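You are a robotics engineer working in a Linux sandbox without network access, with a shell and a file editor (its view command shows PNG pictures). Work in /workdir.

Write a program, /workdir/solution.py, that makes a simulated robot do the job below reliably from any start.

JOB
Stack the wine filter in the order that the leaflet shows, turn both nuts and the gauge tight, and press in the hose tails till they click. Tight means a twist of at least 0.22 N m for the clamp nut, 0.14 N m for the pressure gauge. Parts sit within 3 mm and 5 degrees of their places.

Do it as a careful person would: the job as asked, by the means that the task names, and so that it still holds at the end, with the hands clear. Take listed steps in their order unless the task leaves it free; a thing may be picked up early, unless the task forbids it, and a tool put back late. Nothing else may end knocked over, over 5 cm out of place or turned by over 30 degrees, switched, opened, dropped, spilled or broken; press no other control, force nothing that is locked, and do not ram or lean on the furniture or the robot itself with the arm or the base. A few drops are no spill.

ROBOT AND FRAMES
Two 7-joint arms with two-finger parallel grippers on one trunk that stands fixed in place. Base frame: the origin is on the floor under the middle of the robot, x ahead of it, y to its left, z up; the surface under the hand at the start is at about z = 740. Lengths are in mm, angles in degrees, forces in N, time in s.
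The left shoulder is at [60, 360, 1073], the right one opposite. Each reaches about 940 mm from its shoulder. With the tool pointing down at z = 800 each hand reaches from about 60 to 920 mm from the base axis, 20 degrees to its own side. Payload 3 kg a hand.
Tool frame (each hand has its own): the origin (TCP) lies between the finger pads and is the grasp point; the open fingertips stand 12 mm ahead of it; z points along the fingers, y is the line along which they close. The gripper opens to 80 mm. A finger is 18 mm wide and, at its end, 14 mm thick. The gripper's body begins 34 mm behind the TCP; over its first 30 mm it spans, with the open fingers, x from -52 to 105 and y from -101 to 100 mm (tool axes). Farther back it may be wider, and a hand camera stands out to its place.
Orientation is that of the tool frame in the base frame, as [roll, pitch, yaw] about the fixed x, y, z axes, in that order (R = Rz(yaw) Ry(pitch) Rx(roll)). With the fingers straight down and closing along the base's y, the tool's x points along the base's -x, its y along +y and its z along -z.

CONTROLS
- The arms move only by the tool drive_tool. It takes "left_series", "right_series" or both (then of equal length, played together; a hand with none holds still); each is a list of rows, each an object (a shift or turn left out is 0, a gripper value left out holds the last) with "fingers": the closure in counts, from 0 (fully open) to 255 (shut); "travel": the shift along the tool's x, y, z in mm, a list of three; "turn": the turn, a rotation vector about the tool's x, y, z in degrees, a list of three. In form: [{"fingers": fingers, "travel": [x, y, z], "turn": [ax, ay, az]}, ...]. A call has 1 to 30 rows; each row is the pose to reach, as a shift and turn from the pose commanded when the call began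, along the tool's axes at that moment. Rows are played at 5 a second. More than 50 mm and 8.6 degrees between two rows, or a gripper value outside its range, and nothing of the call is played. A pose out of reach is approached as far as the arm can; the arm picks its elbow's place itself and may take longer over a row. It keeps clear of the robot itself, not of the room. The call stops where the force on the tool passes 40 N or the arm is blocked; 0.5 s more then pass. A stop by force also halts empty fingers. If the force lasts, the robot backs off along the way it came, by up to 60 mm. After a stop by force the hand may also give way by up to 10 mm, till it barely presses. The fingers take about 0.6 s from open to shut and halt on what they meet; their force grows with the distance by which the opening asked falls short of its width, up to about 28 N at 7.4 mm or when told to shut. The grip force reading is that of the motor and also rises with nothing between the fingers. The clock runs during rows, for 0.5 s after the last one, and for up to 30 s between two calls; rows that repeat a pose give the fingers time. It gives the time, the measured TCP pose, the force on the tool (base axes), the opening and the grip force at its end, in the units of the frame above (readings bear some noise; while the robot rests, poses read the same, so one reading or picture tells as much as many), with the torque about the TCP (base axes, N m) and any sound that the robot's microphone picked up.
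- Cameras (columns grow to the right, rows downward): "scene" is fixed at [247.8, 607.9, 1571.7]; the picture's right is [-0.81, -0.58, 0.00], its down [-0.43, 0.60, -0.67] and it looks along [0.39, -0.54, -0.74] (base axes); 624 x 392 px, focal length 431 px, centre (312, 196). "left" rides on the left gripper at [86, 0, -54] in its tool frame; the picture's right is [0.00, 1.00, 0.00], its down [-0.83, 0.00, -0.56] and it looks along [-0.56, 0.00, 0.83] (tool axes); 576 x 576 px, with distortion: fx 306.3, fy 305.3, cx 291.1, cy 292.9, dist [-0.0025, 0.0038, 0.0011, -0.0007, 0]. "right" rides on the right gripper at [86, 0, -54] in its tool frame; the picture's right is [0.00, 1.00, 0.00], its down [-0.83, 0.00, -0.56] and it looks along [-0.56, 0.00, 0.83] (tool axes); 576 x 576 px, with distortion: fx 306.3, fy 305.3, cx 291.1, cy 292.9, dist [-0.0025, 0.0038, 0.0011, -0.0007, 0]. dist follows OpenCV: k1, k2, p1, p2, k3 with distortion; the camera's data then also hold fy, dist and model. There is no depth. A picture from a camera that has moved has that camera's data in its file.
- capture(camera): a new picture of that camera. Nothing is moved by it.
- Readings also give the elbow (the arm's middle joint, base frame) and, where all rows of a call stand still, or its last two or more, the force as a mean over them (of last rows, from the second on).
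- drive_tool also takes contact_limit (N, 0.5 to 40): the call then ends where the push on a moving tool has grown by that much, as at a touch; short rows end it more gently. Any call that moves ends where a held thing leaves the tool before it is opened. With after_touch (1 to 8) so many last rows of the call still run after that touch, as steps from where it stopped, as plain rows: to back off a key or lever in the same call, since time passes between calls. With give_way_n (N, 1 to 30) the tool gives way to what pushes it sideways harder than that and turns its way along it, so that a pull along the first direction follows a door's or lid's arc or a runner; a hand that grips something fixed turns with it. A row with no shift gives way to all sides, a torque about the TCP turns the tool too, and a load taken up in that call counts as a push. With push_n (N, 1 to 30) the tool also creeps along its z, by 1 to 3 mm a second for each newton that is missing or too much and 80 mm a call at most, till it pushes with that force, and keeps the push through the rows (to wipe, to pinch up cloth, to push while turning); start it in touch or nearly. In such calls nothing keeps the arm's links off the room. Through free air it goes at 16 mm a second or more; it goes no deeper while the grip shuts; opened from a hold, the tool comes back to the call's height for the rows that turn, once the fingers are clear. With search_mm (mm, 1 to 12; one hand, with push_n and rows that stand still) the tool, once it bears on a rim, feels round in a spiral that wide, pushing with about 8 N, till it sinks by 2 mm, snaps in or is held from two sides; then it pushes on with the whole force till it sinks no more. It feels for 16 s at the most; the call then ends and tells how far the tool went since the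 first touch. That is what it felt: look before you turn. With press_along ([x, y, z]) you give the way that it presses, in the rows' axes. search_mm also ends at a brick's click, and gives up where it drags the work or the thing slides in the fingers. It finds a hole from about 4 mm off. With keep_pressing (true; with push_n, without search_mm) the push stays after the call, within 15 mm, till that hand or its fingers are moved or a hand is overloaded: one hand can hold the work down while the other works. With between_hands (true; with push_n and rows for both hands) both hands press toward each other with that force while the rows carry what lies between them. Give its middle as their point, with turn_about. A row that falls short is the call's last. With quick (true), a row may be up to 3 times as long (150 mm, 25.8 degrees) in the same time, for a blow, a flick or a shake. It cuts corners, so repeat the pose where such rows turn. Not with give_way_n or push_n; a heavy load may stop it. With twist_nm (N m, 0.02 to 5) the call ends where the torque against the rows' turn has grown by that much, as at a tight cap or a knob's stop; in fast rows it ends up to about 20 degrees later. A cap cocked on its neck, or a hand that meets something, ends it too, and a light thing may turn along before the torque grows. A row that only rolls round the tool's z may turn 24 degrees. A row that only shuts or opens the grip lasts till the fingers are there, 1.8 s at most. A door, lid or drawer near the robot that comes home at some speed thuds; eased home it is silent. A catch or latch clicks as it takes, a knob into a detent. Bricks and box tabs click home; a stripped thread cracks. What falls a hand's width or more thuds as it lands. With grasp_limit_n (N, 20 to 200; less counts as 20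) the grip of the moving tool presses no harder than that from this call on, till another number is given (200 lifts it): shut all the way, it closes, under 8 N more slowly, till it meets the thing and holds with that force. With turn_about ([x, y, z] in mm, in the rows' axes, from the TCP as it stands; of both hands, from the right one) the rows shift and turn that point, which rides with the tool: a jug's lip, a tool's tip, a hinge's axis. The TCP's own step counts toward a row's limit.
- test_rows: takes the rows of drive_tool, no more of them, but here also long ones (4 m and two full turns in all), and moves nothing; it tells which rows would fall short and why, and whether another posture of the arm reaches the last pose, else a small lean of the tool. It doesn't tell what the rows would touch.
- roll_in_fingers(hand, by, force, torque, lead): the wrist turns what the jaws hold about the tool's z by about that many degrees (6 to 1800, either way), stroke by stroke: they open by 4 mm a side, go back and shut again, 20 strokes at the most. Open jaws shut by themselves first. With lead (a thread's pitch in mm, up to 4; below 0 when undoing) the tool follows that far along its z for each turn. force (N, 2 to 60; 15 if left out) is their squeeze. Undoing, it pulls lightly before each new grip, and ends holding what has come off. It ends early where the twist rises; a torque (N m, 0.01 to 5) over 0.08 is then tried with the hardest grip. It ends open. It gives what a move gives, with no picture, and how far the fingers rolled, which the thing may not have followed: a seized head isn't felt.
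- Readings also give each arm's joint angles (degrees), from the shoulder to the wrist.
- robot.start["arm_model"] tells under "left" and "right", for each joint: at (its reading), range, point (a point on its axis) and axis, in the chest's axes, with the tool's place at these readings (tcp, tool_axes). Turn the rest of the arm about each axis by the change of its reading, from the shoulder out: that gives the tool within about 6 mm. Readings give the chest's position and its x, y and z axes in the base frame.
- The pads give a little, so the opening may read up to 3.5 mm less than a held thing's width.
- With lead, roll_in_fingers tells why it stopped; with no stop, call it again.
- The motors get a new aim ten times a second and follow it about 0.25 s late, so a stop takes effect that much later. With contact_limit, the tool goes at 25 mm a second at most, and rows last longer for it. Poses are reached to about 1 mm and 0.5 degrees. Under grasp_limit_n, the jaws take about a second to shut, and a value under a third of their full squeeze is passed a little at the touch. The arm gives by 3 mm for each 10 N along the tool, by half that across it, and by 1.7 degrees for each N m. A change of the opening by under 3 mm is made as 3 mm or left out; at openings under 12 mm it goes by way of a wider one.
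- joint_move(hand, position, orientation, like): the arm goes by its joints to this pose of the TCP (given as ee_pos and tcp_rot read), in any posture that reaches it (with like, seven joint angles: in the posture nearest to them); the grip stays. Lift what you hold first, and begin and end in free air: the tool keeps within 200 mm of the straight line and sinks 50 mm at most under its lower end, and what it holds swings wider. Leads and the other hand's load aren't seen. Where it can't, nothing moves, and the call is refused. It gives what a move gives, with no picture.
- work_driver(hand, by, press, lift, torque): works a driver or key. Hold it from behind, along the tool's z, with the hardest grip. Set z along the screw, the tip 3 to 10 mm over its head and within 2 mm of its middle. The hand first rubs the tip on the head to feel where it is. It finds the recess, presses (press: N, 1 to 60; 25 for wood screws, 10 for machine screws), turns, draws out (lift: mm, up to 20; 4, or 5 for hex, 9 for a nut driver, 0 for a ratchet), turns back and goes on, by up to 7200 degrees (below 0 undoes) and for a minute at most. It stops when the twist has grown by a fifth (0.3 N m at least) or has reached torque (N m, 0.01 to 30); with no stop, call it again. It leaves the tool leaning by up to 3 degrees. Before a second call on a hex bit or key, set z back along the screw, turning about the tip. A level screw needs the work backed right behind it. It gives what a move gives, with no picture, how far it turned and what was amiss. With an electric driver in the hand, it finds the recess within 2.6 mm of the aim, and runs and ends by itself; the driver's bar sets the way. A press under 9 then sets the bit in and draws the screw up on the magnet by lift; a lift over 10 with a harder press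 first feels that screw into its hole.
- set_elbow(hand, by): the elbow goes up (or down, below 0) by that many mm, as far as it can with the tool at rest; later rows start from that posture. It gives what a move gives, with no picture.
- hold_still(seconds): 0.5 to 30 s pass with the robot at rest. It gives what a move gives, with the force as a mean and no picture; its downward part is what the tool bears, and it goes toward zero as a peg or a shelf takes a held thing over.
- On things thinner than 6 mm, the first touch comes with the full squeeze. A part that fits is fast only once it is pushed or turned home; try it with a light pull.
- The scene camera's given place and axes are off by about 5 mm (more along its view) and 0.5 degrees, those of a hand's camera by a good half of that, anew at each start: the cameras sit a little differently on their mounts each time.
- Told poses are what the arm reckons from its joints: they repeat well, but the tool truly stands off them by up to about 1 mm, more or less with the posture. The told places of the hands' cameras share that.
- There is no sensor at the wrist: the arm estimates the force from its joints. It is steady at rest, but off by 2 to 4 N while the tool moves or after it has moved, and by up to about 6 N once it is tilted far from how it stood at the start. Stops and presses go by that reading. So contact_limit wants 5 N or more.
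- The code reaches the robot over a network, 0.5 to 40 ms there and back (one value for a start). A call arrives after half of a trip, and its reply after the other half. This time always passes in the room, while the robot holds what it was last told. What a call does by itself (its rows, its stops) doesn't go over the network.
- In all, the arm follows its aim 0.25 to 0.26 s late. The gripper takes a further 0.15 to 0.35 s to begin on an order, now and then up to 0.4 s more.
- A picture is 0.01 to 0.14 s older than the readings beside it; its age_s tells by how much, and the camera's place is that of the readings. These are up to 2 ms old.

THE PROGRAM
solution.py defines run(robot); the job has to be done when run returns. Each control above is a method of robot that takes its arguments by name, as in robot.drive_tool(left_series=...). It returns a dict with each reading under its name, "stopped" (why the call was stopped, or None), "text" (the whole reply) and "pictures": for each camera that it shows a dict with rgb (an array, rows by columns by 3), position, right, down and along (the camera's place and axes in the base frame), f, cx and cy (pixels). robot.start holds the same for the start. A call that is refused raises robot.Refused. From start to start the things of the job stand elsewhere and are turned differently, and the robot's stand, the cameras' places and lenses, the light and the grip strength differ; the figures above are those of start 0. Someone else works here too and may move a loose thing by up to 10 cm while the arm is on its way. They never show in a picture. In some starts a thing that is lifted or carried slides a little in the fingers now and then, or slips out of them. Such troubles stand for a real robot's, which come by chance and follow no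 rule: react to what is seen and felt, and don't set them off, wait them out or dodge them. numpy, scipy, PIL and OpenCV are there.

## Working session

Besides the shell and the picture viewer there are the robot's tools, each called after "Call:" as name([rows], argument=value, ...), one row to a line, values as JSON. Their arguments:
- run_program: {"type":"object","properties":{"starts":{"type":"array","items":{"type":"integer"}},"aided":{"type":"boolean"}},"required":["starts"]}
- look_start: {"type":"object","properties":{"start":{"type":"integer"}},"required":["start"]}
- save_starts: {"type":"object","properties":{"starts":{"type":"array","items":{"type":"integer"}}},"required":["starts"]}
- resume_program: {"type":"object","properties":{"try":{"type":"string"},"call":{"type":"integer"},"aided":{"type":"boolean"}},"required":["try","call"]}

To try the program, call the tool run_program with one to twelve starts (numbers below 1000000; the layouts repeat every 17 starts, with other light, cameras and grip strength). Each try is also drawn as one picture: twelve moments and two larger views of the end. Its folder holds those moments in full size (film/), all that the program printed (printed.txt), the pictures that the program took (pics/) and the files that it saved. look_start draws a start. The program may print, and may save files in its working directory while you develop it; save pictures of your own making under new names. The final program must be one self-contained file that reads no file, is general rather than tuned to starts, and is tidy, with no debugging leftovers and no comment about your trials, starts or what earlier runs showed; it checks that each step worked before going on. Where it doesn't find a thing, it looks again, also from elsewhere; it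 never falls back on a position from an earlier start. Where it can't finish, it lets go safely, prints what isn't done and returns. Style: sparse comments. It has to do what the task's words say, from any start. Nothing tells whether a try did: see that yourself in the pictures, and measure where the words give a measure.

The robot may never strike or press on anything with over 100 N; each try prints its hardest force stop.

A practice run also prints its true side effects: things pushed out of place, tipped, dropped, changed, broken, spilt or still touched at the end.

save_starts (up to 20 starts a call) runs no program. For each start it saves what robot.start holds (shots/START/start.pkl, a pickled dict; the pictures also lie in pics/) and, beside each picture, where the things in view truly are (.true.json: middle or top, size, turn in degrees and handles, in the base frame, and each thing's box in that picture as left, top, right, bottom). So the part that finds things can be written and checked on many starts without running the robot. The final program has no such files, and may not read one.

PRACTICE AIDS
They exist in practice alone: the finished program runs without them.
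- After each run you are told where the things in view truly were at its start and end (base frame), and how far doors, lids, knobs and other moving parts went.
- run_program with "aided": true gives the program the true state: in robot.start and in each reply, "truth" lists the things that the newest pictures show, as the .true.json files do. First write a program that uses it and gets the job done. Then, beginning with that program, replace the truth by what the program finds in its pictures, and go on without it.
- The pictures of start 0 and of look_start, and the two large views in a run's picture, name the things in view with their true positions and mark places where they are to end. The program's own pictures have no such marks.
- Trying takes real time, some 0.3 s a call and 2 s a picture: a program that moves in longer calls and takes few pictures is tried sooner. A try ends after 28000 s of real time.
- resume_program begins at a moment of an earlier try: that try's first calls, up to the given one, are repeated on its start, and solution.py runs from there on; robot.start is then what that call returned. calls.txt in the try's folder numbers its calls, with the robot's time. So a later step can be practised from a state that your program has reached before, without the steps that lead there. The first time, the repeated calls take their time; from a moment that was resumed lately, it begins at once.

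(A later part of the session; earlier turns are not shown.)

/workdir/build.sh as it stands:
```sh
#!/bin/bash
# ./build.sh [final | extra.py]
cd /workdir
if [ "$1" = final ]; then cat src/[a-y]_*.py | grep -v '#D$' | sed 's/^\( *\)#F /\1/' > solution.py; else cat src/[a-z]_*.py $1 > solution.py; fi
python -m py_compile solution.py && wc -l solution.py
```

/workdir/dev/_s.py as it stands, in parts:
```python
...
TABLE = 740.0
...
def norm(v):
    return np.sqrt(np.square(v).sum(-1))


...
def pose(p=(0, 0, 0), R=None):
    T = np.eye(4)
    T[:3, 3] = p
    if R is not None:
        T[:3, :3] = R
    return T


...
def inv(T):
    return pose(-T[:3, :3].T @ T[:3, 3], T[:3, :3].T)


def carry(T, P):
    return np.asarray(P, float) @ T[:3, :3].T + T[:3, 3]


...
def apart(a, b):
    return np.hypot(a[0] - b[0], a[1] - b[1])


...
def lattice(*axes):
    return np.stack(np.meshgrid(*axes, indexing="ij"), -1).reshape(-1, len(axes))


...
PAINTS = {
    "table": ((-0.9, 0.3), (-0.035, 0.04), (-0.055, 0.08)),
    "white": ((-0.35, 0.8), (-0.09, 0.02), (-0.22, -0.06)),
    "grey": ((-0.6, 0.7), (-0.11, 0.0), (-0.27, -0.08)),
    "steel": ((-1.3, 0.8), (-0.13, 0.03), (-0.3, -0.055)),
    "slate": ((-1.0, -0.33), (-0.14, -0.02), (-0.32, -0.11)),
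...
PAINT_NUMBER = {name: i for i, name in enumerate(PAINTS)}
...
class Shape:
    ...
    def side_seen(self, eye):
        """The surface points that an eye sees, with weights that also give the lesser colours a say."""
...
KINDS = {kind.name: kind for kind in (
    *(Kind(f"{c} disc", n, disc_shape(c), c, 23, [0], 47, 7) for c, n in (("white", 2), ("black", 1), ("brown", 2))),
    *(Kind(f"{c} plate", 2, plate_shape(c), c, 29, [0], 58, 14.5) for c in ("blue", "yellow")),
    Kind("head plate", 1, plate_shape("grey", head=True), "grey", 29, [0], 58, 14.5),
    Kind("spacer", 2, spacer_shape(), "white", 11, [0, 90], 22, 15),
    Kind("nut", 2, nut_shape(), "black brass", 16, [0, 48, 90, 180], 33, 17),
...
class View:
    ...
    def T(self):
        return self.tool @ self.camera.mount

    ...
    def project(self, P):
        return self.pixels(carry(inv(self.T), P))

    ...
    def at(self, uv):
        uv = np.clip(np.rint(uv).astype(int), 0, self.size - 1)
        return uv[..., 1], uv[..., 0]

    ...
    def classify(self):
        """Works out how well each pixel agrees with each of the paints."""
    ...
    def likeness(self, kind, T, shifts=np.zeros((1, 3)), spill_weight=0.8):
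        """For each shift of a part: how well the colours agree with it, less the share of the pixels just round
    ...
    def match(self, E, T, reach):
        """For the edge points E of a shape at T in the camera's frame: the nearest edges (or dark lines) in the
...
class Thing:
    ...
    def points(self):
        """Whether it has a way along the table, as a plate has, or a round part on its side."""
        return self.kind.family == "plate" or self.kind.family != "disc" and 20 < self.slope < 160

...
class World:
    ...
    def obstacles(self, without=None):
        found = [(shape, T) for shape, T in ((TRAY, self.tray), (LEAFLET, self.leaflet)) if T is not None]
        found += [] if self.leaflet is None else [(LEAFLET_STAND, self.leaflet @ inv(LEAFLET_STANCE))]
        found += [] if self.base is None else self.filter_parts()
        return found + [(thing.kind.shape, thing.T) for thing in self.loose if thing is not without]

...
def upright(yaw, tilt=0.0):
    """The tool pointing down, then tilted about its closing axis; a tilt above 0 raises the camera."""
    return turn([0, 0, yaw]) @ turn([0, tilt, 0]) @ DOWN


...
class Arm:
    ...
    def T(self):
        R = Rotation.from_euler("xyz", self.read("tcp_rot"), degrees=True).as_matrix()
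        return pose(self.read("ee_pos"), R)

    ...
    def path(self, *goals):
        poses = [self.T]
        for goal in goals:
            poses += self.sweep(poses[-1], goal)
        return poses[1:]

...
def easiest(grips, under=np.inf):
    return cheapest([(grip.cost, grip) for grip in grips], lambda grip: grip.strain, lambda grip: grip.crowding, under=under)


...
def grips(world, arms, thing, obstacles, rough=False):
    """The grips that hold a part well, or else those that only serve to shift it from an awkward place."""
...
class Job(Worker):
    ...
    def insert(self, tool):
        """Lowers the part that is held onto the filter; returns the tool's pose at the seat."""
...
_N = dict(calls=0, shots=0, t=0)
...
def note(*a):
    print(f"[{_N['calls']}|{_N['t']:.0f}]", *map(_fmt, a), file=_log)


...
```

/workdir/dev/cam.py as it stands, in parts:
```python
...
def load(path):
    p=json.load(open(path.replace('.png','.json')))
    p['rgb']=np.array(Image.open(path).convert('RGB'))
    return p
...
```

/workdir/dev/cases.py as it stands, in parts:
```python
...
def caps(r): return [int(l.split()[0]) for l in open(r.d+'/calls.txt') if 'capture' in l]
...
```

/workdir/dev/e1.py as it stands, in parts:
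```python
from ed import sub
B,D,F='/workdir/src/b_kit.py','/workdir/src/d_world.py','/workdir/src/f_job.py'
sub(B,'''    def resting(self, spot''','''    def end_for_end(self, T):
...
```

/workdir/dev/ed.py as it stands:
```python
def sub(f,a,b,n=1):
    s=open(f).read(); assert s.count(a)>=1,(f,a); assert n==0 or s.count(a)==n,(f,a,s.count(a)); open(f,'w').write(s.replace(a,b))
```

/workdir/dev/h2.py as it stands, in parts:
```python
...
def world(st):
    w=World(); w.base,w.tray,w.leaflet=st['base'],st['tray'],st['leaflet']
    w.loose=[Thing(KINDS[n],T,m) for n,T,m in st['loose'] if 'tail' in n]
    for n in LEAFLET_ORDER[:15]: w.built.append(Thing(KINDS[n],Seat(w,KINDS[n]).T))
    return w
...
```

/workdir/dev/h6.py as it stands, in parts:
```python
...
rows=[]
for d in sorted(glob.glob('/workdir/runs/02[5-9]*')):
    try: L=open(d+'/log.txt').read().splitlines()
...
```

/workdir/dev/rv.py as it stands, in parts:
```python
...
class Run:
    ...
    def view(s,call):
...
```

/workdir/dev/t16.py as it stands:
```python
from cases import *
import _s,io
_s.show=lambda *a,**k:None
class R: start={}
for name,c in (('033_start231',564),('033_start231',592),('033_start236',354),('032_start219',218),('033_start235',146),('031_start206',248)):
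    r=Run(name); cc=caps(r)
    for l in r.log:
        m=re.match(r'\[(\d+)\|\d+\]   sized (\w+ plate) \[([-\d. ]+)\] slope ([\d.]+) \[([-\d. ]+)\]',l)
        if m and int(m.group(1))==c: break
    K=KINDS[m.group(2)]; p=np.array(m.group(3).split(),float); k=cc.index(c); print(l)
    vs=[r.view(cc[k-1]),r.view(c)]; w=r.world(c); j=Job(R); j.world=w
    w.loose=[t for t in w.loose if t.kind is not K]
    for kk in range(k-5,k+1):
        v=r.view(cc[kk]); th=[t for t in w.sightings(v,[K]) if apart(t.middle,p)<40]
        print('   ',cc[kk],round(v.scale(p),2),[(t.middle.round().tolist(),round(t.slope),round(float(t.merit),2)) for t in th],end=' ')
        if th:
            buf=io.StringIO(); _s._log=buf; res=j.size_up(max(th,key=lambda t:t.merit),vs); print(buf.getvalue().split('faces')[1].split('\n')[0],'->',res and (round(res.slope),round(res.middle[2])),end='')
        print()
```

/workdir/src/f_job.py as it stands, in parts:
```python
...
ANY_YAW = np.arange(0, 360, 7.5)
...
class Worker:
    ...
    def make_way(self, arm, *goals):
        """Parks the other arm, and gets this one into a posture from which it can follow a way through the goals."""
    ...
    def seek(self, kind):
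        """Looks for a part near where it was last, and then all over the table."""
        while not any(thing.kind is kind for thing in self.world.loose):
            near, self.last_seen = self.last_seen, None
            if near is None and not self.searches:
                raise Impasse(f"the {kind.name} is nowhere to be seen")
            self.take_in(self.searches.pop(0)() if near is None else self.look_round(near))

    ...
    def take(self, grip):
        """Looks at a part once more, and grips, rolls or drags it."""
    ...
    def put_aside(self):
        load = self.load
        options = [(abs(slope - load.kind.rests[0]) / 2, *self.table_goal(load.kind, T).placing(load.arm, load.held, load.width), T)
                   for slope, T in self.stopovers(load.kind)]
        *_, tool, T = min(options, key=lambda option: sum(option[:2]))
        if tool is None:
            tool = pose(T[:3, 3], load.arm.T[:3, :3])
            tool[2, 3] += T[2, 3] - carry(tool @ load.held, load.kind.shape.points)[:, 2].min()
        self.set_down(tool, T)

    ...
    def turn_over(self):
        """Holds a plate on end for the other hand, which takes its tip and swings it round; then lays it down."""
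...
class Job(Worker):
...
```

View /workdir/view/a.png

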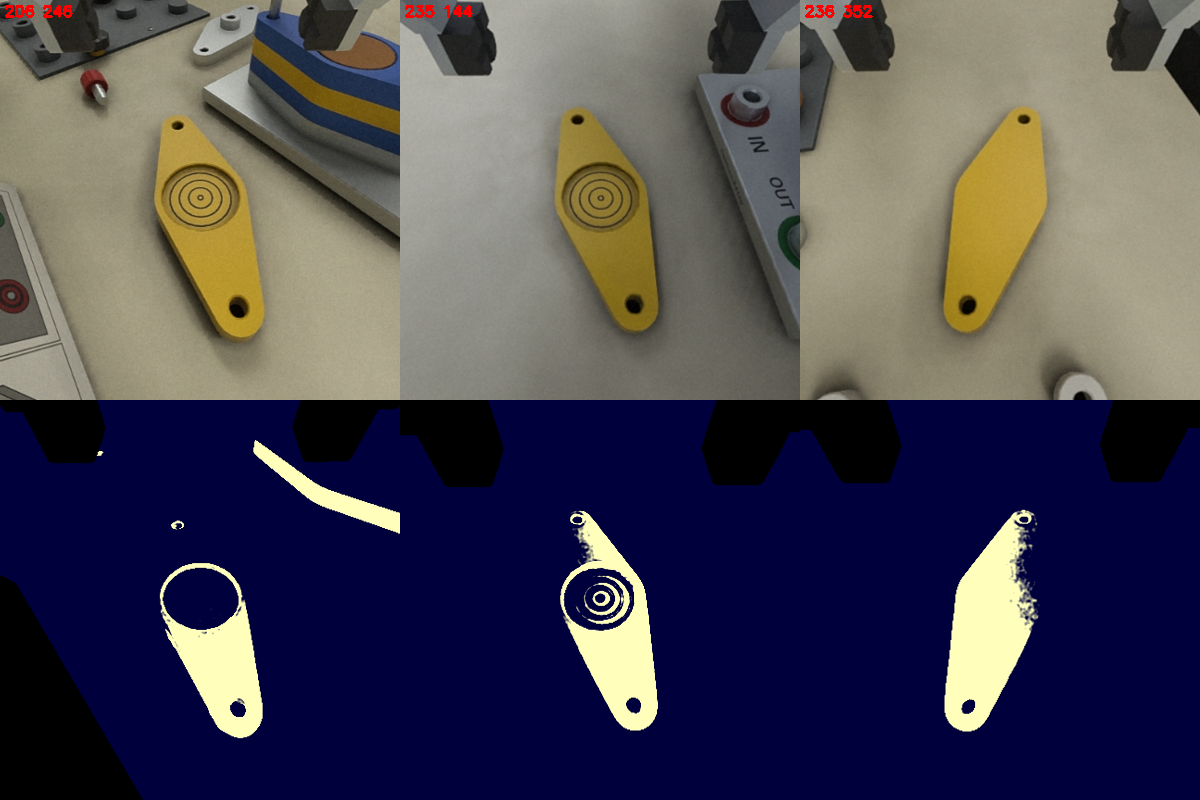

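```bash
cd /workdir/dev && cat > t18.py <<'E'
from cases import *
def lrw(v,P):
    r,g,b=(np.log(cv2.GaussianBlur(v.soft,(0,0),0.6)+4)-v.camera.table)[v.at(v.project(P))].T
    return np.c_[(r+g+b)/3,r-g,(r+g)/2-b]
for name,c,p in (('031_start206',246,(783,137,747)),('033_start235',144,(433,192,747)),('033_start236',352,(391,38,747))):
    r=Run(name); v=r.view(c); v.classify(); p=np.array(p,float)
    P=p+(0,0,7)+lattice(np.arange(-70,71,4),np.arange(-70,71,4),[0]); L=lrw(v,P); ok=L[:,2]>0.55
    y=v.colours[PAINT_NUMBER['yellow']][v.at(v.project(P))]
    for sel in (ok&(y>0.5),ok&(y<0.5)): print(name,sel.sum(),np.percentile(L[sel],[5,50,95],axis=0).T.round(2).tolist())
E
python t18.py; ls; sed -n 1,40p h8.py
```

```text
031_start206 139 [[-1.3, -0.23, -0.19], [0.14, 0.15, 0.24], [0.83, 0.96, 1.23]]
031_start206 214 [[-0.69, -0.15, -0.1], [0.12, 0.13, 0.16], [0.56, 0.64, 0.75]]
033_start235 220 [[-1.18, -0.61, -0.46], [0.14, 0.16, 0.19], [0.81, 1.0, 1.3]]
033_start235 143 [[-0.97, -0.52, -0.35], [0.13, 0.14, 0.17], [0.6, 0.73, 0.79]]
033_start236 284 [[-0.47, -0.22, -0.15], [0.14, 0.15, 0.16], [0.81, 0.95, 1.3]]
033_start236 87 [[-0.55, -0.14, -0.11], [0.12, 0.14, 0.15], [0.64, 0.77, 0.8]]
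S.py
_s.py
an1.py
ba0.py
ba1.py
cam.py
cam004.npy
cases.py
col.py
d1.py
dbg.py
e1.py
e2.py
e3.py
e4.py
e5.py
e6.py
e7.py
e8.py
ed.py
evhand.py
g1.py
g2.py
h1.py
h2.py
h3.py
h4.py
h5.py
h6.py
h7.py
h8.py
hand.pkl
lay.py
layouts.pkl
lg.sh
lib0.py
lib1.py
log.txt
lr.sh
ls.sh
m.py
m_base.py
m_base2.py
m_leaf.py
m_plate.py
m_tray.py
meas.py
mkhand.py
mont.py
p1_core.py
p2_shapes.py
poses004.pkl
rv.py
t1.py
t10.py
t11.py
t12.py
t13.py
t14.py
t15.py
t16.py
t17.py
t18.py
t2.py
t3.py
t4.py
t5.py
t6.py
t7.py
t8.py
t9.py
t_find.py
t_plan.py
t_true.py
tr.py
v2.py
v3.py
v_surv.py
x1.py
x_both.py
x_disc.py
x_drop.py
x_fast.py
x_flip.py
x_plate.py
x_t.py
# replay of the first survey with the present detector, against the logged world
from rv import *
import time
from multiprocessing import Pool
def one(d):
    r=Run(d.split('/')[-1]); caps=[int(l.split()[0]) for l in open(r.d+'/calls.txt') if 'capture' in l]
    w=r.world(55); old=w.loose; w.loose=[]; views=[r.view(c) for c in caps[:8]]; t0=time.time(); w.observe(views); s=f'{d[-3:]} {time.time()-t0:.0f}s {len(old)} {len(w.loose)}'
    for t in w.loose:
        o=min(old,key=lambda o:apart(o.middle,t.middle)+99*(o.kind is not t.kind)); a=between(o.T[:3,2],t.T[:3,2])
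        if apart(o.middle,t.middle)>2 or a>10: s+=f'\n   {t.kind.name} {t.middle} slope {between(t.T[:3,2],UP):.0f} m {t.merit:.2f} | was {o.kind.name} {o.middle} {a:.0f} m {o.merit:.2f}'
    return s
if __name__=='__main__':
    with Pool(2) as p:
        for s in p.imap(one,sorted(glob.glob('/workdir/runs/02[59]*'))): print(s,flush=True)
```

```bash
cd /workdir/dev && cat > t19.py <<'E'
from cases import *
from multiprocessing import Pool
import collections
def one(d):
    res=[]
    try: r=Run(d.split('/')[-1]); cc=caps(r)
    except Exception: return res
    for l in r.log:
        m=re.match(r'\[(\d+)\|\d+\]   sized ([a-z ]+) \[([-\d. ]+)\] slope ([\d.]+) \[([-\d. ]+)\]',l)
        if not m: continue
        c=int(m.group(1)); K=KINDS[m.group(2)]; p=np.array(m.group(3).split(),float)
        if c not in cc: continue
        w=r.world(c); th=[t for t in w.loose if t.kind is K and norm(t.middle-p)<2.5]
        if not th: continue
        try: v=r.view(cc[cc.index(c)-1])
        except Exception: continue
        v.classify(); T=th[0].T; sh=K.shape
        seen,wt=sh.side_seen(carry(inv(T),v.T[:3,3])); seen=seen[(sh.normals[seen]@T[2,:3]>0.5)&(sh.paints[seen]==PAINT_NUMBER[K.paints[0]])]
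        if len(seen)<5: continue
        rr,g,b=(np.log(cv2.GaussianBlur(v.soft,(0,0),0.6)+4)-v.camera.table)[v.at(v.project(carry(T,sh.points[seen])))].T
        res.append((K.name,d[-3:],c,float(v.likeness(K,T)[0][0]),*np.median(np.c_[(rr+g+b)/3,rr-g,(rr+g)/2-b],axis=0)))
    return res
if __name__=='__main__':
    with Pool(2) as p: R=[x for res in p.map(one,sorted(glob.glob('/workdir/runs/02[5-9]*')+glob.glob('/workdir/runs/03*'))) for x in res]
    pickle.dump(R,open('/tmp/col.pkl','wb'))
    for k in KINDS:
        A=np.array([x[3:] for x in R if x[0]==k]); 
        if len(A): print(k,len(A),'agree',np.percentile(A[:,0],[0,2,10,50]).round(2),*[np.percentile(A[:,i],[0,3,50,97,100]).round(2) for i in (1,2,3)],PAINTS[KINDS[k].paints[0]])
E
time python t19.py
```

```text
white disc 99 agree [0.88 0.89 0.91 0.95] [-0.33 -0.26  0.12  0.28  0.31] [-0.04 -0.04 -0.04 -0.03 -0.03] [-0.15 -0.14 -0.13 -0.11 -0.1 ] ((-0.35, 0.8), (-0.09, 0.02), (-0.22, -0.06))
black disc 46 agree [0.52 0.59 0.62 0.83] [-1.6  -1.52 -1.04 -0.9  -0.87] [-0.06 -0.06 -0.05 -0.04 -0.03] [-0.19 -0.19 -0.17 -0.15 -0.15] ((-4.0, -0.85), (-0.25, 0.15), (-0.45, 0.12))
brown disc 65 agree [0.84 0.84 0.85 0.87] [-0.96 -0.93 -0.64 -0.41 -0.37] [0.27 0.28 0.28 0.29 0.29] [0.39 0.39 0.41 0.43 0.44] ((-1.4, -0.1), (0.19, 0.42), (0.26, 0.7))
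blue plate 110 agree [0.51 0.78 0.86 0.89] [-1.09 -0.95 -0.71 -0.55 -0.5 ] [-0.57 -0.56 -0.52 -0.38 -0.28] [-1.06 -1.04 -1.   -0.84 -0.73] ((-2.0, 0.1), (-0.85, -0.22), (-1.5, -0.5))
yellow plate 91 agree [0.31 0.51 0.57 0.87] [-0.82 -0.65 -0.46 -0.23 -0.2 ] [0.13 0.14 0.16 0.17 0.18] [0.61 0.81 1.25 1.4  1.42] ((-1.6, 0.2), (0.04, 0.33), (0.8, 2.3))
head plate 34 agree [0.86 0.87 0.88 0.91] [-0.31 -0.26 -0.13  0.23  0.24] [-0.07 -0.06 -0.05 -0.05 -0.05] [-0.19 -0.18 -0.17 -0.15 -0.14] ((-0.6, 0.7), (-0.11, 0.0), (-0.27, -0.08))
spacer 55 agree [0.66 0.7  0.76 0.83] [-0.23 -0.21  0.09  0.21  0.3 ] [-0.03 -0.03 -0.02 -0.02 -0.02] [-0.12 -0.12 -0.11 -0.09 -0.09] ((-0.35, 0.8), (-0.09, 0.02), (-0.22, -0.06))
nut 60 agree [0.64 0.67 0.7  0.87] [-1.58 -1.39 -1.18 -1.02 -0.95] [-0.06 -0.05 -0.03 -0.02 -0.01] [-0.17 -0.17 -0.15 -0.1  -0.08] ((-4.0, -0.85), (-0.25, 0.15), (-0.45, 0.12))
gauge 21 agree [0.55 0.57 0.65 0.71] [-1.29 -1.18 -0.71 -0.34 -0.21] [-0.05 -0.05 -0.02 -0.   -0.  ] [-0.14 -0.14 -0.08 -0.02 -0.02] ((-4.0, -0.85), (-0.25, 0.15), (-0.45, 0.12))
red tail 22 agree [0.68 0.7  0.76 0.8 ] [-1.14 -1.08 -0.92 -0.79 -0.75] [0.76 0.78 0.93 1.05 1.06] [0.3  0.34 0.41 0.48 0.49] ((-2.2, 0.0), (0.5, 1.8), (0.05, 1.0))
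green tail 17 agree [0.74 0.76 0.8  0.84] [-1.19 -1.09 -0.86 -0.69 -0.64] [-0.87 -0.87 -0.76 -0.68 -0.67] [-0.02 -0.01  0.    0.03  0.03] ((-2.2, 0.0), (-1.4, -0.3), (-0.25, 0.5))
real	0m20.260s
user	0m32.373s
sys	0m1.427s
```

```bash
cd /workdir && python - <<'E'
import sys; sys.path.insert(0,'/workdir/dev')
from ed import sub
A='/workdir/src/a_core.py'
sub(A,'(0.04, 0.33), (0.8, 2.3))','(0.04, 0.3), (0.5, 2.3))')
sub(A,'(-0.85, -0.22), (-1.5, -0.5))','(-0.85, -0.19), (-1.5, -0.44))')
E
cd dev && python t19.py | grep plate | cut -c1-70; python t16.py | cut -c1-200 | grep -v "\[\] $"; time python h8.py
```

```text
blue plate 110 agree [0.52 0.8  0.88 0.91] [-1.09 -0.95 -0.71 -0.55 -0
yellow plate 91 agree [0.77 0.83 0.91 0.95] [-0.82 -0.65 -0.46 -0.23 -
head plate 34 agree [0.86 0.87 0.88 0.91] [-0.31 -0.26 -0.13  0.23  0.
[564|923]   sized head plate [505.59  63.44 766.  ] slope 11.95 [0.52 0.53]
    548 1.03 [([506.0, 64.0, 763.0], 2, 0.61)]  (11.98 0.53 42.59) (167.99 0.79 51.73) -> (168, 755)
    551 0.99 [([506.0, 64.0, 762.0], 6, 0.61)]  (11.95 0.53 42.04) (167.99 0.79 51.92) -> (168, 755)
    554 1.57 [([505.0, 63.0, 766.0], 11, 0.54)]  (11.99 0.53 41.57) (167.88 0.79 51.71) -> (168, 755)
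[592|983]   sized head plate [505.41  68.97 766.14] slope 12.34 [0.56 0.44]
    574 1.92 [([510.0, 79.0, 753.0], 0, 0.4), ([512.0, 81.0, 752.0], 177, 0.43)]  (177.43 0.13 -17.26) (3.39 0.09 -37.62) -> None
    577 1.28 [([508.0, 71.0, 754.0], 169, 0.82)]  (167.67 0.70 40.26) (12.45 0.44 24.89) -> (168, 755)
    582 1.02 [([507.0, 71.0, 762.0], 3, 0.6)]  (12.40 0.44 24.76) (167.76 0.70 40.36) -> (168, 755)
    585 1.01 [([507.0, 70.0, 763.0], 5, 0.61)]  (12.35 0.44 24.58) (167.80 0.70 40.02) -> (168, 755)
    590 1.54 [([506.0, 69.0, 765.0], 16, 0.51)]  (12.60 0.44 24.92) (167.47 0.70 39.85) -> (167, 755)
[354|587]   sized yellow plate [390.69  37.86 747.36] slope 0.30 [0.46 0.45]
    335 0.96 [([391.0, 38.0, 747.0], 0, 0.66)]  (0.33 0.45 34.05) (179.69 0.85 54.15) -> (180, 747)
    338 0.95 [([391.0, 38.0, 747.0], 0, 0.64)]  (0.27 0.45 33.84) (179.60 0.85 54.27) -> (180, 747)
    352 1.56 [([391.0, 37.0, 746.0], 176, 0.8)]  (179.58 0.85 53.90) (0.42 0.45 34.22) -> (180, 747)
    354 2.25 [([391.0, 38.0, 747.0], 180, 0.88)]  (179.66 0.85 54.39) (0.36 0.45 34.17) -> (180, 747)
[218|354]   sized blue plate [573.92 390.76 747.63] slope 0.63 [0.91 0.88]
    205 1.56 [([574.0, 391.0, 747.0], 0, 0.86)]  (0.75 0.87 120.50) (178.83 0.90 44.00) -> (0, 748)
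    212 0.98 [([574.0, 391.0, 747.0], 0, 0.76)]  (0.69 0.88 120.97) (178.81 0.90 43.86) -> (0, 748)
    216 1.36 [([574.0, 391.0, 747.0], 0, 0.89)]  (0.69 0.88 121.64) (178.84 0.90 43.87) -> (0, 748)
    218 2.02 [([574.0, 391.0, 747.0], 0, 0.85)]  (0.76 0.88 121.23) (178.80 0.90 43.73) -> (0, 748)
[146|234]   sized yellow plate [433.18 191.87 747.36] slope 0.34 [0.92 0.84]
    144 1.55 [([433.0, 192.0, 747.0], 0, 0.93)]  (0.34 0.84 125.57) (179.70 0.84 53.03) -> (0, 747)
[248|368]   sized yellow plate [783.08 137.   747.53] slope 0.11 [0.92 0.84]
    228 0.96 [([783.0, 137.0, 747.0], 0, 0.97)]  (0.10 0.84 124.79) (179.83 0.84 53.96) -> (0, 747)
    239 1.07 [([783.0, 137.0, 747.0], 0, 0.97)]  (0.10 0.84 124.77) (179.83 0.84 53.95) -> (0, 747)
    246 1.66 [([783.0, 137.0, 747.0], 0, 0.93)]  (0.11 0.84 124.57) (179.82 0.83 53.80) -> (0, 747)
156 23s 17 17
158 31s 17 17
162 26s 17 17
166 24s 17 17
155 32s 17 17
159 20s 17 17
160 22s 17 17
   yellow plate [657.43 121.91 747.4 ] slope 0 m 0.97 | was yellow plate [656.7  123.79 747.4 ] 0 m 0.96
161 23s 17 17
164 22s 17 17
165 24s 17 17
   green tail [ 755.95 -110.71  750.8 ] slope 90 m 0.78 | was green tail [ 751.08 -119.2   750.8 ] 180 m 0.72
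167 29s 17 17
168 26s 17 17
real	2m35.555s
user	4m57.886s
sys	0m1.461s
```

```bash
cd /workdir && python - <<'E'
import sys; sys.path.insert(0,'/workdir/dev')
from ed import sub
F='/workdir/src/f_job.py'
sub(F,'''            tool = pose(T[:3, 3], load.arm.T[:3, :3])
            tool[2, 3] += T[2, 3] - carry(tool @ load.held, load.kind.shape.points)[:, 2].min()
''','''            tool = min((pose(T[:3, 3], upright(yaw)) for yaw in ANY_YAW), key=load.arm.strain)
            tool[2, 3] += TABLE - carry(tool @ load.held, load.kind.shape.points)[:, 2].min()
            T = tool @ load.held
''')
E
cat > dev/x_turn.py <<'E'


_trace, _fetch, _plan, _bear = trace, Job.fetch, Job.plan, Job.get_bearings
def _fetching(self):
    if not hasattr(self, "spot"):
        w = self.world
        self.seek(self.kind)
        grip = easiest([g for t in w.loose if t.kind is self.kind for g in grips(w, self.arms, t, w.obstacles(t)) if g.tilt == 0 and g.width == 58 and g.lift == 0])[1]
        note("PRETEND flip", grip.arm.side)
        self.make_way(grip.arm, grip.T); self.take(grip); self.turn_over()
        self.spot = w.loose[-1].middle
    return _fetch(self)
def _planning(self, things):
    return _plan(self, [t for t in things if apart(t.middle, self.spot) < 60] or things)
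def _bearings(self):
    global LEAFLET_ORDER
    _bear(self)
    LEAFLET_ORDER = [("head plate",), ("blue plate",), ("head plate",), ("yellow plate",)][int(abs(self.world.base[:2, 3]).sum() * 1000) % 4]
Job.fetch, Job.plan, Job.get_bearings = _fetching, _planning, _bearings
def trace(*a):
    _trace(*a)
    if _N['calls'] in (250,): raise RuntimeError("too many calls")
E
./build.sh dev/x_turn.py
```

```text
2132 solution.py
```

Call:
run_program(starts=[300,301,302,303,304,305])

```text
start 300: the program ran to its end; ended at 280 s after 154 calls; force stops 0; side effects: none; picture: runs/034_start300/film.png
truly, at the start (base frame, mm): white filter disc middle [551.0, -185.0, 759.0], turned -90.0 degrees; blue filter plate middle [824.0, 492.0, 747.0], turned 1.0 degrees; white filter disc middle [614.0, -150.0, 759.0], turned -90.0 degrees; yellow filter plate middle [727.0, 299.0, 747.0], turned -179.0 degrees; black filter disc middle [551.0, -255.0, 759.0], turned -90.0 degrees; blue filter plate middle [538.0, 439.0, 747.0], turned -1.0 degrees; brown filter disc middle [549.0, -115.0, 759.0], turned -90.0 degrees; yellow filter plate middle [574.0, 667.0, 747.0], turned -70.0 degrees; brown filter disc middle [614.0, -220.0, 759.0], turned -90.0 degrees; head plate middle [381.0, 12.0, 753.0], turned -94.0 degrees; spacer middle [810.0, -354.0, 748.0], turned 47.0 degrees; spacer middle [521.0, -24.0, 748.0], turned 31.0 degrees; clamp nut middle [890.0, -171.0, 750.0], turned -53.0 degrees; clamp nut middle [826.0, -279.0, 750.0], turned -26.0 degrees; pressure gauge middle [547.0, -345.0, 759.0], turned 69.0 degrees; red hose tail middle [632.0, -351.0, 751.0], turned -78.0 degrees
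truly, at the end (base frame, mm): white filter disc middle [551.0, -185.0, 759.0], turned -90.0 degrees; blue filter plate middle [613.0, 150.0, 779.0], turned 90.0 degrees; white filter disc middle [614.0, -150.0, 759.0], turned -90.0 degrees; yellow filter plate middle [727.0, 299.0, 747.0], turned -179.0 degrees; black filter disc middle [551.0, -255.0, 759.0], turned -90.0 degrees; blue filter plate middle [538.0, 439.0, 747.0], turned -1.0 degrees; brown filter disc middle [549.0, -115.0, 759.0], turned -90.0 degrees; yellow filter plate middle [574.0, 667.0, 747.0], turned -70.0 degrees; brown filter disc middle [614.0, -220.0, 759.0], turned -90.0 degrees; head plate middle [381.0, 12.0, 753.0], turned -94.0 degrees; spacer middle [810.0, -354.0, 748.0], turned 47.0 degrees; spacer middle [521.0, -24.0, 748.0], turned 31.0 degrees; clamp nut middle [890.0, -171.0, 750.0], turned -53.0 degrees; clamp nut middle [826.0, -279.0, 750.0], turned -26.0 degrees; pressure gauge middle [547.0, -345.0, 759.0], turned 69.0 degrees; red hose tail middle [632.0, -351.0, 751.0], turned -78.0 degrees
Setback: the blue plate lies the other way up.
The filter is assembled.

start 301: the program ran to its end; ended at 273 s after 150 calls; force stops 0; side effects: none; picture: runs/034_start301/film.png
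truly, at the start (base frame, mm): white filter disc middle [551.0, -235.0, 759.0], turned -90.0 degrees; blue filter plate middle [790.0, 528.0, 747.0], turned -150.0 degrees; white filter disc middle [616.0, -203.0, 759.0], turned -88.0 degrees; yellow filter plate middle [729.0, 212.0, 747.0], turned -94.0 degrees; black filter disc middle [548.0, -301.0, 759.0], turned -91.0 degrees; blue filter plate middle [591.0, 328.0, 747.0], turned -57.0 degrees; brown filter disc middle [544.0, -157.0, 759.0], turned -87.0 degrees; yellow filter plate middle [520.0, 567.0, 747.0], turned 55.0 degrees; brown filter disc middle [620.0, -272.0, 759.0], turned -87.0 degrees; head plate middle [417.0, -148.0, 753.0], turned -69.0 degrees; spacer middle [748.0, -396.0, 748.0], turned 118.0 degrees; spacer middle [566.0, -58.0, 748.0], turned 156.0 degrees; clamp nut middle [903.0, -246.0, 750.0], turned 168.0 degrees; clamp nut middle [838.0, -254.0, 750.0], turned 165.0 degrees; pressure gauge middle [613.0, -407.0, 759.0], turned -86.0 degrees; red hose tail middle [472.0, -361.0, 751.0], turned 174.0 degrees
truly, at the end (base frame, mm): white filter disc middle [551.0, -235.0, 759.0], turned -90.0 degrees; blue filter plate middle [790.0, 528.0, 747.0], turned -150.0 degrees; white filter disc middle [616.0, -203.0, 759.0], turned -88.0 degrees; yellow filter plate middle [729.0, 212.0, 747.0], turned -94.0 degrees; black filter disc middle [548.0, -301.0, 759.0], turned -91.0 degrees; blue filter plate middle [591.0, 328.0, 747.0], turned -57.0 degrees; brown filter disc middle [544.0, -157.0, 759.0], turned -87.0 degrees; yellow filter plate middle [613.0, 100.0, 779.0], turned -90.0 degrees; brown filter disc middle [620.0, -272.0, 759.0], turned -87.0 degrees; head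 plate middle [417.0, -148.0, 753.0], turned -69.0 degrees; spacer middle [748.0, -396.0, 748.0], turned 118.0 degrees; spacer middle [566.0, -58.0, 748.0], turned 156.0 degrees; pressure gauge middle [613.0, -407.0, 759.0], turned -86.0 degrees; red hose tail middle [472.0, -361.0, 751.0], turned 174.0 degrees; green hose tail middle [755.0, -113.0, 751.0], turned -32.0 degrees
Setback: the yellow plate lies the other way up.
The filter is assembled.

start 302: the program ran to its end; ended at 278 s after 152 calls; force stops 0; side effects: none; picture: runs/034_start302/film.png
truly, at the start (base frame, mm): white filter disc middle [551.0, -235.0, 759.0], turned -90.0 degrees; blue filter plate middle [658.0, 429.0, 747.0], turned -1.0 degrees; white filter disc middle [622.0, -196.0, 759.0], turned -95.0 degrees; yellow filter plate middle [597.0, 265.0, 747.0], turned -7.0 degrees; black filter disc middle [551.0, -305.0, 759.0], turned -90.0 degrees; blue filter plate middle [613.0, 351.0, 747.0], turned 2.0 degrees; brown filter disc middle [549.0, -172.0, 759.0], turned -90.0 degrees; yellow filter plate middle [543.0, 562.0, 747.0], turned 148.0 degrees; brown filter disc middle [614.0, -270.0, 759.0], turned -90.0 degrees; head plate middle [557.0, -58.0, 753.0], turned 3.0 degrees; spacer middle [650.0, -347.0, 751.0], turned -112.0 degrees; spacer middle [458.0, -215.0, 748.0], turned -90.0 degrees; clamp nut middle [430.0, -67.0, 750.0], turned 157.0 degrees; clamp nut middle [591.0, -447.0, 750.0], turned -5.0 degrees; pressure gauge middle [828.0, -345.0, 759.0], turned 55.0 degrees; red hose tail middle [816.0, -82.0, 751.0], turned -27.0 degrees
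truly, at the end (base frame, mm): white filter disc middle [551.0, -235.0, 759.0], turned -90.0 degrees; blue filter plate middle [658.0, 429.0, 747.0], turned -1.0 degrees; white filter disc middle [622.0, -196.0, 759.0], turned -95.0 degrees; yellow filter plate middle [597.0, 265.0, 747.0], turned -7.0 degrees; black filter disc middle [551.0, -305.0, 759.0], turned -90.0 degrees; blue filter plate middle [613.0, 351.0, 747.0], turned 2.0 degrees; brown filter disc middle [549.0, -172.0, 759.0], turned -90.0 degrees; yellow filter plate middle [614.0, 100.0, 779.0], turned 90.0 degrees; brown filter disc middle [614.0, -270.0, 759.0], turned -90.0 degrees; head plate middle [557.0, -58.0, 753.0], turned 3.0 degrees; spacer middle [650.0, -347.0, 751.0], turned -112.0 degrees; spacer middle [458.0, -215.0, 748.0], turned -90.0 degrees; clamp nut middle [430.0, -67.0, 750.0], turned 157.0 degrees; clamp nut middle [591.0, -447.0, 750.0], turned -5.0 degrees; pressure gauge middle [828.0, -345.0, 759.0], turned 55.0 degrees; red hose tail middle [816.0, -82.0, 751.0], turned -27.0 degrees
Setback: the yellow plate lies the other way up.
The filter is assembled.

start 303: the program ran to its end; ended at 397 s after 196 calls; force stops 1, the hardest at 40 N; side effects: none; picture: runs/034_start303/film.png
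truly, at the start (base frame, mm): white filter disc middle [546.0, -130.0, 759.0], turned -95.0 degrees; blue filter plate middle [639.0, 552.0, 747.0], turned -3.0 degrees; white filter disc middle [614.0, -100.0, 759.0], turned -90.0 degrees; yellow filter plate middle [434.0, 191.0, 747.0], turned 100.0 degrees; black filter disc middle [551.0, -205.0, 759.0], turned -90.0 degrees; blue filter plate middle [692.0, 407.0, 747.0], turned -36.0 degrees; brown filter disc middle [551.0, -65.0, 759.0], turned -90.0 degrees; yellow filter plate middle [703.0, 718.0, 747.0], turned 75.0 degrees; brown filter disc middle [614.0, -170.0, 759.0], turned -90.0 degrees; head plate middle [585.0, 46.0, 753.0], turned -4.0 degrees; spacer middle [460.0, 41.0, 748.0], turned 122.0 degrees; spacer middle [378.0, -221.0, 748.0], turned 159.0 degrees; clamp nut middle [759.0, 147.0, 750.0], turned 149.0 degrees; clamp nut middle [655.0, -273.0, 750.0], turned -81.0 degrees; pressure gauge middle [758.0, -4.0, 759.0], turned -112.0 degrees; red hose tail middle [697.0, 44.0, 751.0], turned 100.0 degrees
truly, at the end (base frame, mm): white filter disc middle [546.0, -130.0, 759.0], turned -95.0 degrees; blue filter plate middle [639.0, 552.0, 747.0], turned -3.0 degrees; white filter disc middle [614.0, -100.0, 759.0], turned -90.0 degrees; yellow filter plate middle [434.0, 191.0, 747.0], turned 100.0 degrees; black filter disc middle [551.0, -205.0, 759.0], turned -90.0 degrees; blue filter plate middle [692.0, 407.0, 747.0], turned -36.0 degrees; brown filter disc middle [551.0, -65.0, 759.0], turned -90.0 degrees; yellow filter plate middle [703.0, 718.0, 747.0], turned 75.0 degrees; brown filter disc middle [614.0, -170.0, 759.0], turned -90.0 degrees; head plate middle [614.0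, 200.0, 785.0], turned 90.0 degrees; spacer middle [460.0, 41.0, 748.0], turned 122.0 degrees; spacer middle [378.0, -221.0, 748.0], turned 159.0 degrees; clamp nut middle [759.0, 147.0, 750.0], turned 149.0 degrees; clamp nut middle [655.0, -273.0, 750.0], turned -81.0 degrees; pressure gauge middle [758.0, -4.0, 759.0], turned -112.0 degrees; red hose tail middle [697.0, 44.0, 751.0], turned 100.0 degrees
Setback: the head plate has moved.
Setback: the head plate lies the other way up.
Setback: the head plate doesn't lie as expected.
The filter is assembled.

start 304: the program ran to its end; ended at 213 s after 119 calls; force stops 0; side effects: none; picture: runs/034_start304/film.png
truly, at the start (base frame, mm): white filter disc middle [551.0, -135.0, 759.0], turned -90.0 degrees; blue filter plate middle [551.0, 538.0, 747.0], turned 0.0 degrees; white filter disc middle [614.0, -100.0, 759.0], turned -90.0 degrees; yellow filter plate middle [414.0, 300.0, 747.0], turned -120.0 degrees; black filter disc middle [551.0, -205.0, 759.0], turned -90.0 degrees; blue filter plate middle [574.0, 391.0, 747.0], turned 31.0 degrees; brown filter disc middle [551.0, -65.0, 759.0], turned -90.0 degrees; yellow filter plate middle [447.0, 673.0, 747.0], turned 112.0 degrees; brown filter disc middle [614.0, -170.0, 759.0], turned -90.0 degrees; head plate middle [621.0, 34.0, 753.0], turned -3.0 degrees; spacer middle [481.0, 132.0, 748.0], turned -61.0 degrees; spacer middle [372.0, 145.0, 748.0], turned 147.0 degrees; clamp nut middle [813.0, -189.0, 750.0], turned -83.0 degrees; clamp nut middle [708.0, -299.0, 750.0], turned -122.0 degrees; pressure gauge middle [741.0, 219.0, 759.0], turned 79.0 degrees; red hose tail middle [737.0, 138.0, 751.0],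 turned -49.0 degrees
truly, at the end (base frame, mm): white filter disc middle [551.0, -135.0, 759.0], turned -90.0 degrees; blue filter plate middle [426.0, -72.0, 747.0], turned -74.0 degrees; white filter disc middle [614.0, -100.0, 759.0], turned -90.0 degrees; yellow filter plate middle [414.0, 300.0, 747.0], turned -120.0 degrees; black filter disc middle [551.0, -205.0, 759.0], turned -90.0 degrees; blue filter plate middle [613.0, 200.0, 779.0], turned -90.0 degrees; brown filter disc middle [551.0, -65.0, 759.0], turned -90.0 degrees; yellow filter plate middle [447.0, 673.0, 747.0], turned 112.0 degrees; brown filter disc middle [614.0, -170.0, 759.0], turned -90.0 degrees; head plate middle [621.0, 34.0, 753.0], turned -3.0 degrees; spacer middle [481.0, 132.0, 748.0], turned -61.0 degrees; spacer middle [372.0, 145.0, 748.0], turned 147.0 degrees; clamp nut middle [813.0, -189.0, 750.0], turned -83.0 degrees; clamp nut middle [708.0, -299.0, 750.0], turned -122.0 degrees; pressure gauge middle [741.0, 219.0, 759.0], turned 79.0 degrees; red hose tail middle [737.0, 138.0, 751.0], turned -49.0 degrees
Setback: the blue plate has moved.
The filter is assembled.

start 305: the program ran to its end; ended at 286 s after 153 calls; force stops 0; side effects: none; picture: runs/034_start305/film.png
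truly, at the start (base frame, mm): white filter disc middle [551.0, -285.0, 759.0], turned -90.0 degrees; blue filter plate middle [651.0, 517.0, 747.0], turned 147.0 degrees; white filter disc middle [618.0, -243.0, 759.0], turned -96.0 degrees; yellow filter plate middle [638.0, 219.0, 747.0], turned -180.0 degrees; black filter disc middle [551.0, -355.0, 759.0], turned -90.0 degrees; blue filter plate middle [677.0, 320.0, 747.0], turned -17.0 degrees; brown filter disc middle [554.0, -209.0, 759.0], turned -89.0 degrees; yellow filter plate middle [517.0, 385.0, 747.0], turned 93.0 degrees; brown filter disc middle [617.0, -326.0, 759.0], turned -87.0 degrees; head plate middle [615.0, -102.0, 753.0], turned 9.0 degrees; spacer middle [699.0, -497.0, 748.0], turned 129.0 degrees; spacer middle [716.0, 127.0, 748.0], turned -102.0 degrees; clamp nut middle [810.0, -161.0, 750.0], turned 149.0 degrees; clamp nut middle [926.0, -219.0, 750.0], turned -91.0 degrees; pressure gauge middle [773.0, -431.0, 759.0], turned 132.0 degrees; red hose tail middle [817.0, -338.0, 751.0], turned 42.0 degrees
truly, at the end (base frame, mm): white filter disc middle [551.0, -285.0, 759.0], turned -90.0 degrees; blue filter plate middle [651.0, 517.0, 747.0], turned 147.0 degrees; white filter disc middle [618.0, -243.0, 759.0], turned -96.0 degrees; yellow filter plate middle [613.0, 51.0, 779.0], turned 90.0 degrees; black filter disc middle [551.0, -355.0, 759.0], turned -90.0 degrees; blue filter plate middle [677.0, 320.0, 747.0], turned -17.0 degrees; brown filter disc middle [554.0, -209.0, 759.0], turned -89.0 degrees; yellow filter plate middle [517.0, 385.0, 747.0], turned 93.0 degrees; brown filter disc middle [617.0, -326.0, 759.0], turned -87.0 degrees; head plate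 middle [615.0, -102.0, 753.0], turned 9.0 degrees; spacer middle [699.0, -497.0, 748.0], turned 129.0 degrees; spacer middle [716.0, 127.0, 748.0], turned -102.0 degrees; clamp nut middle [810.0, -161.0, 750.0], turned 149.0 degrees; clamp nut middle [926.0, -219.0, 750.0], turned -91.0 degrees; pressure gauge middle [773.0, -431.0, 759.0], turned 132.0 degrees; red hose tail middle [817.0, -338.0, 751.0], turned 42.0 degrees
Setback: the yellow plate lies the other way up.
The filter is assembled.
```

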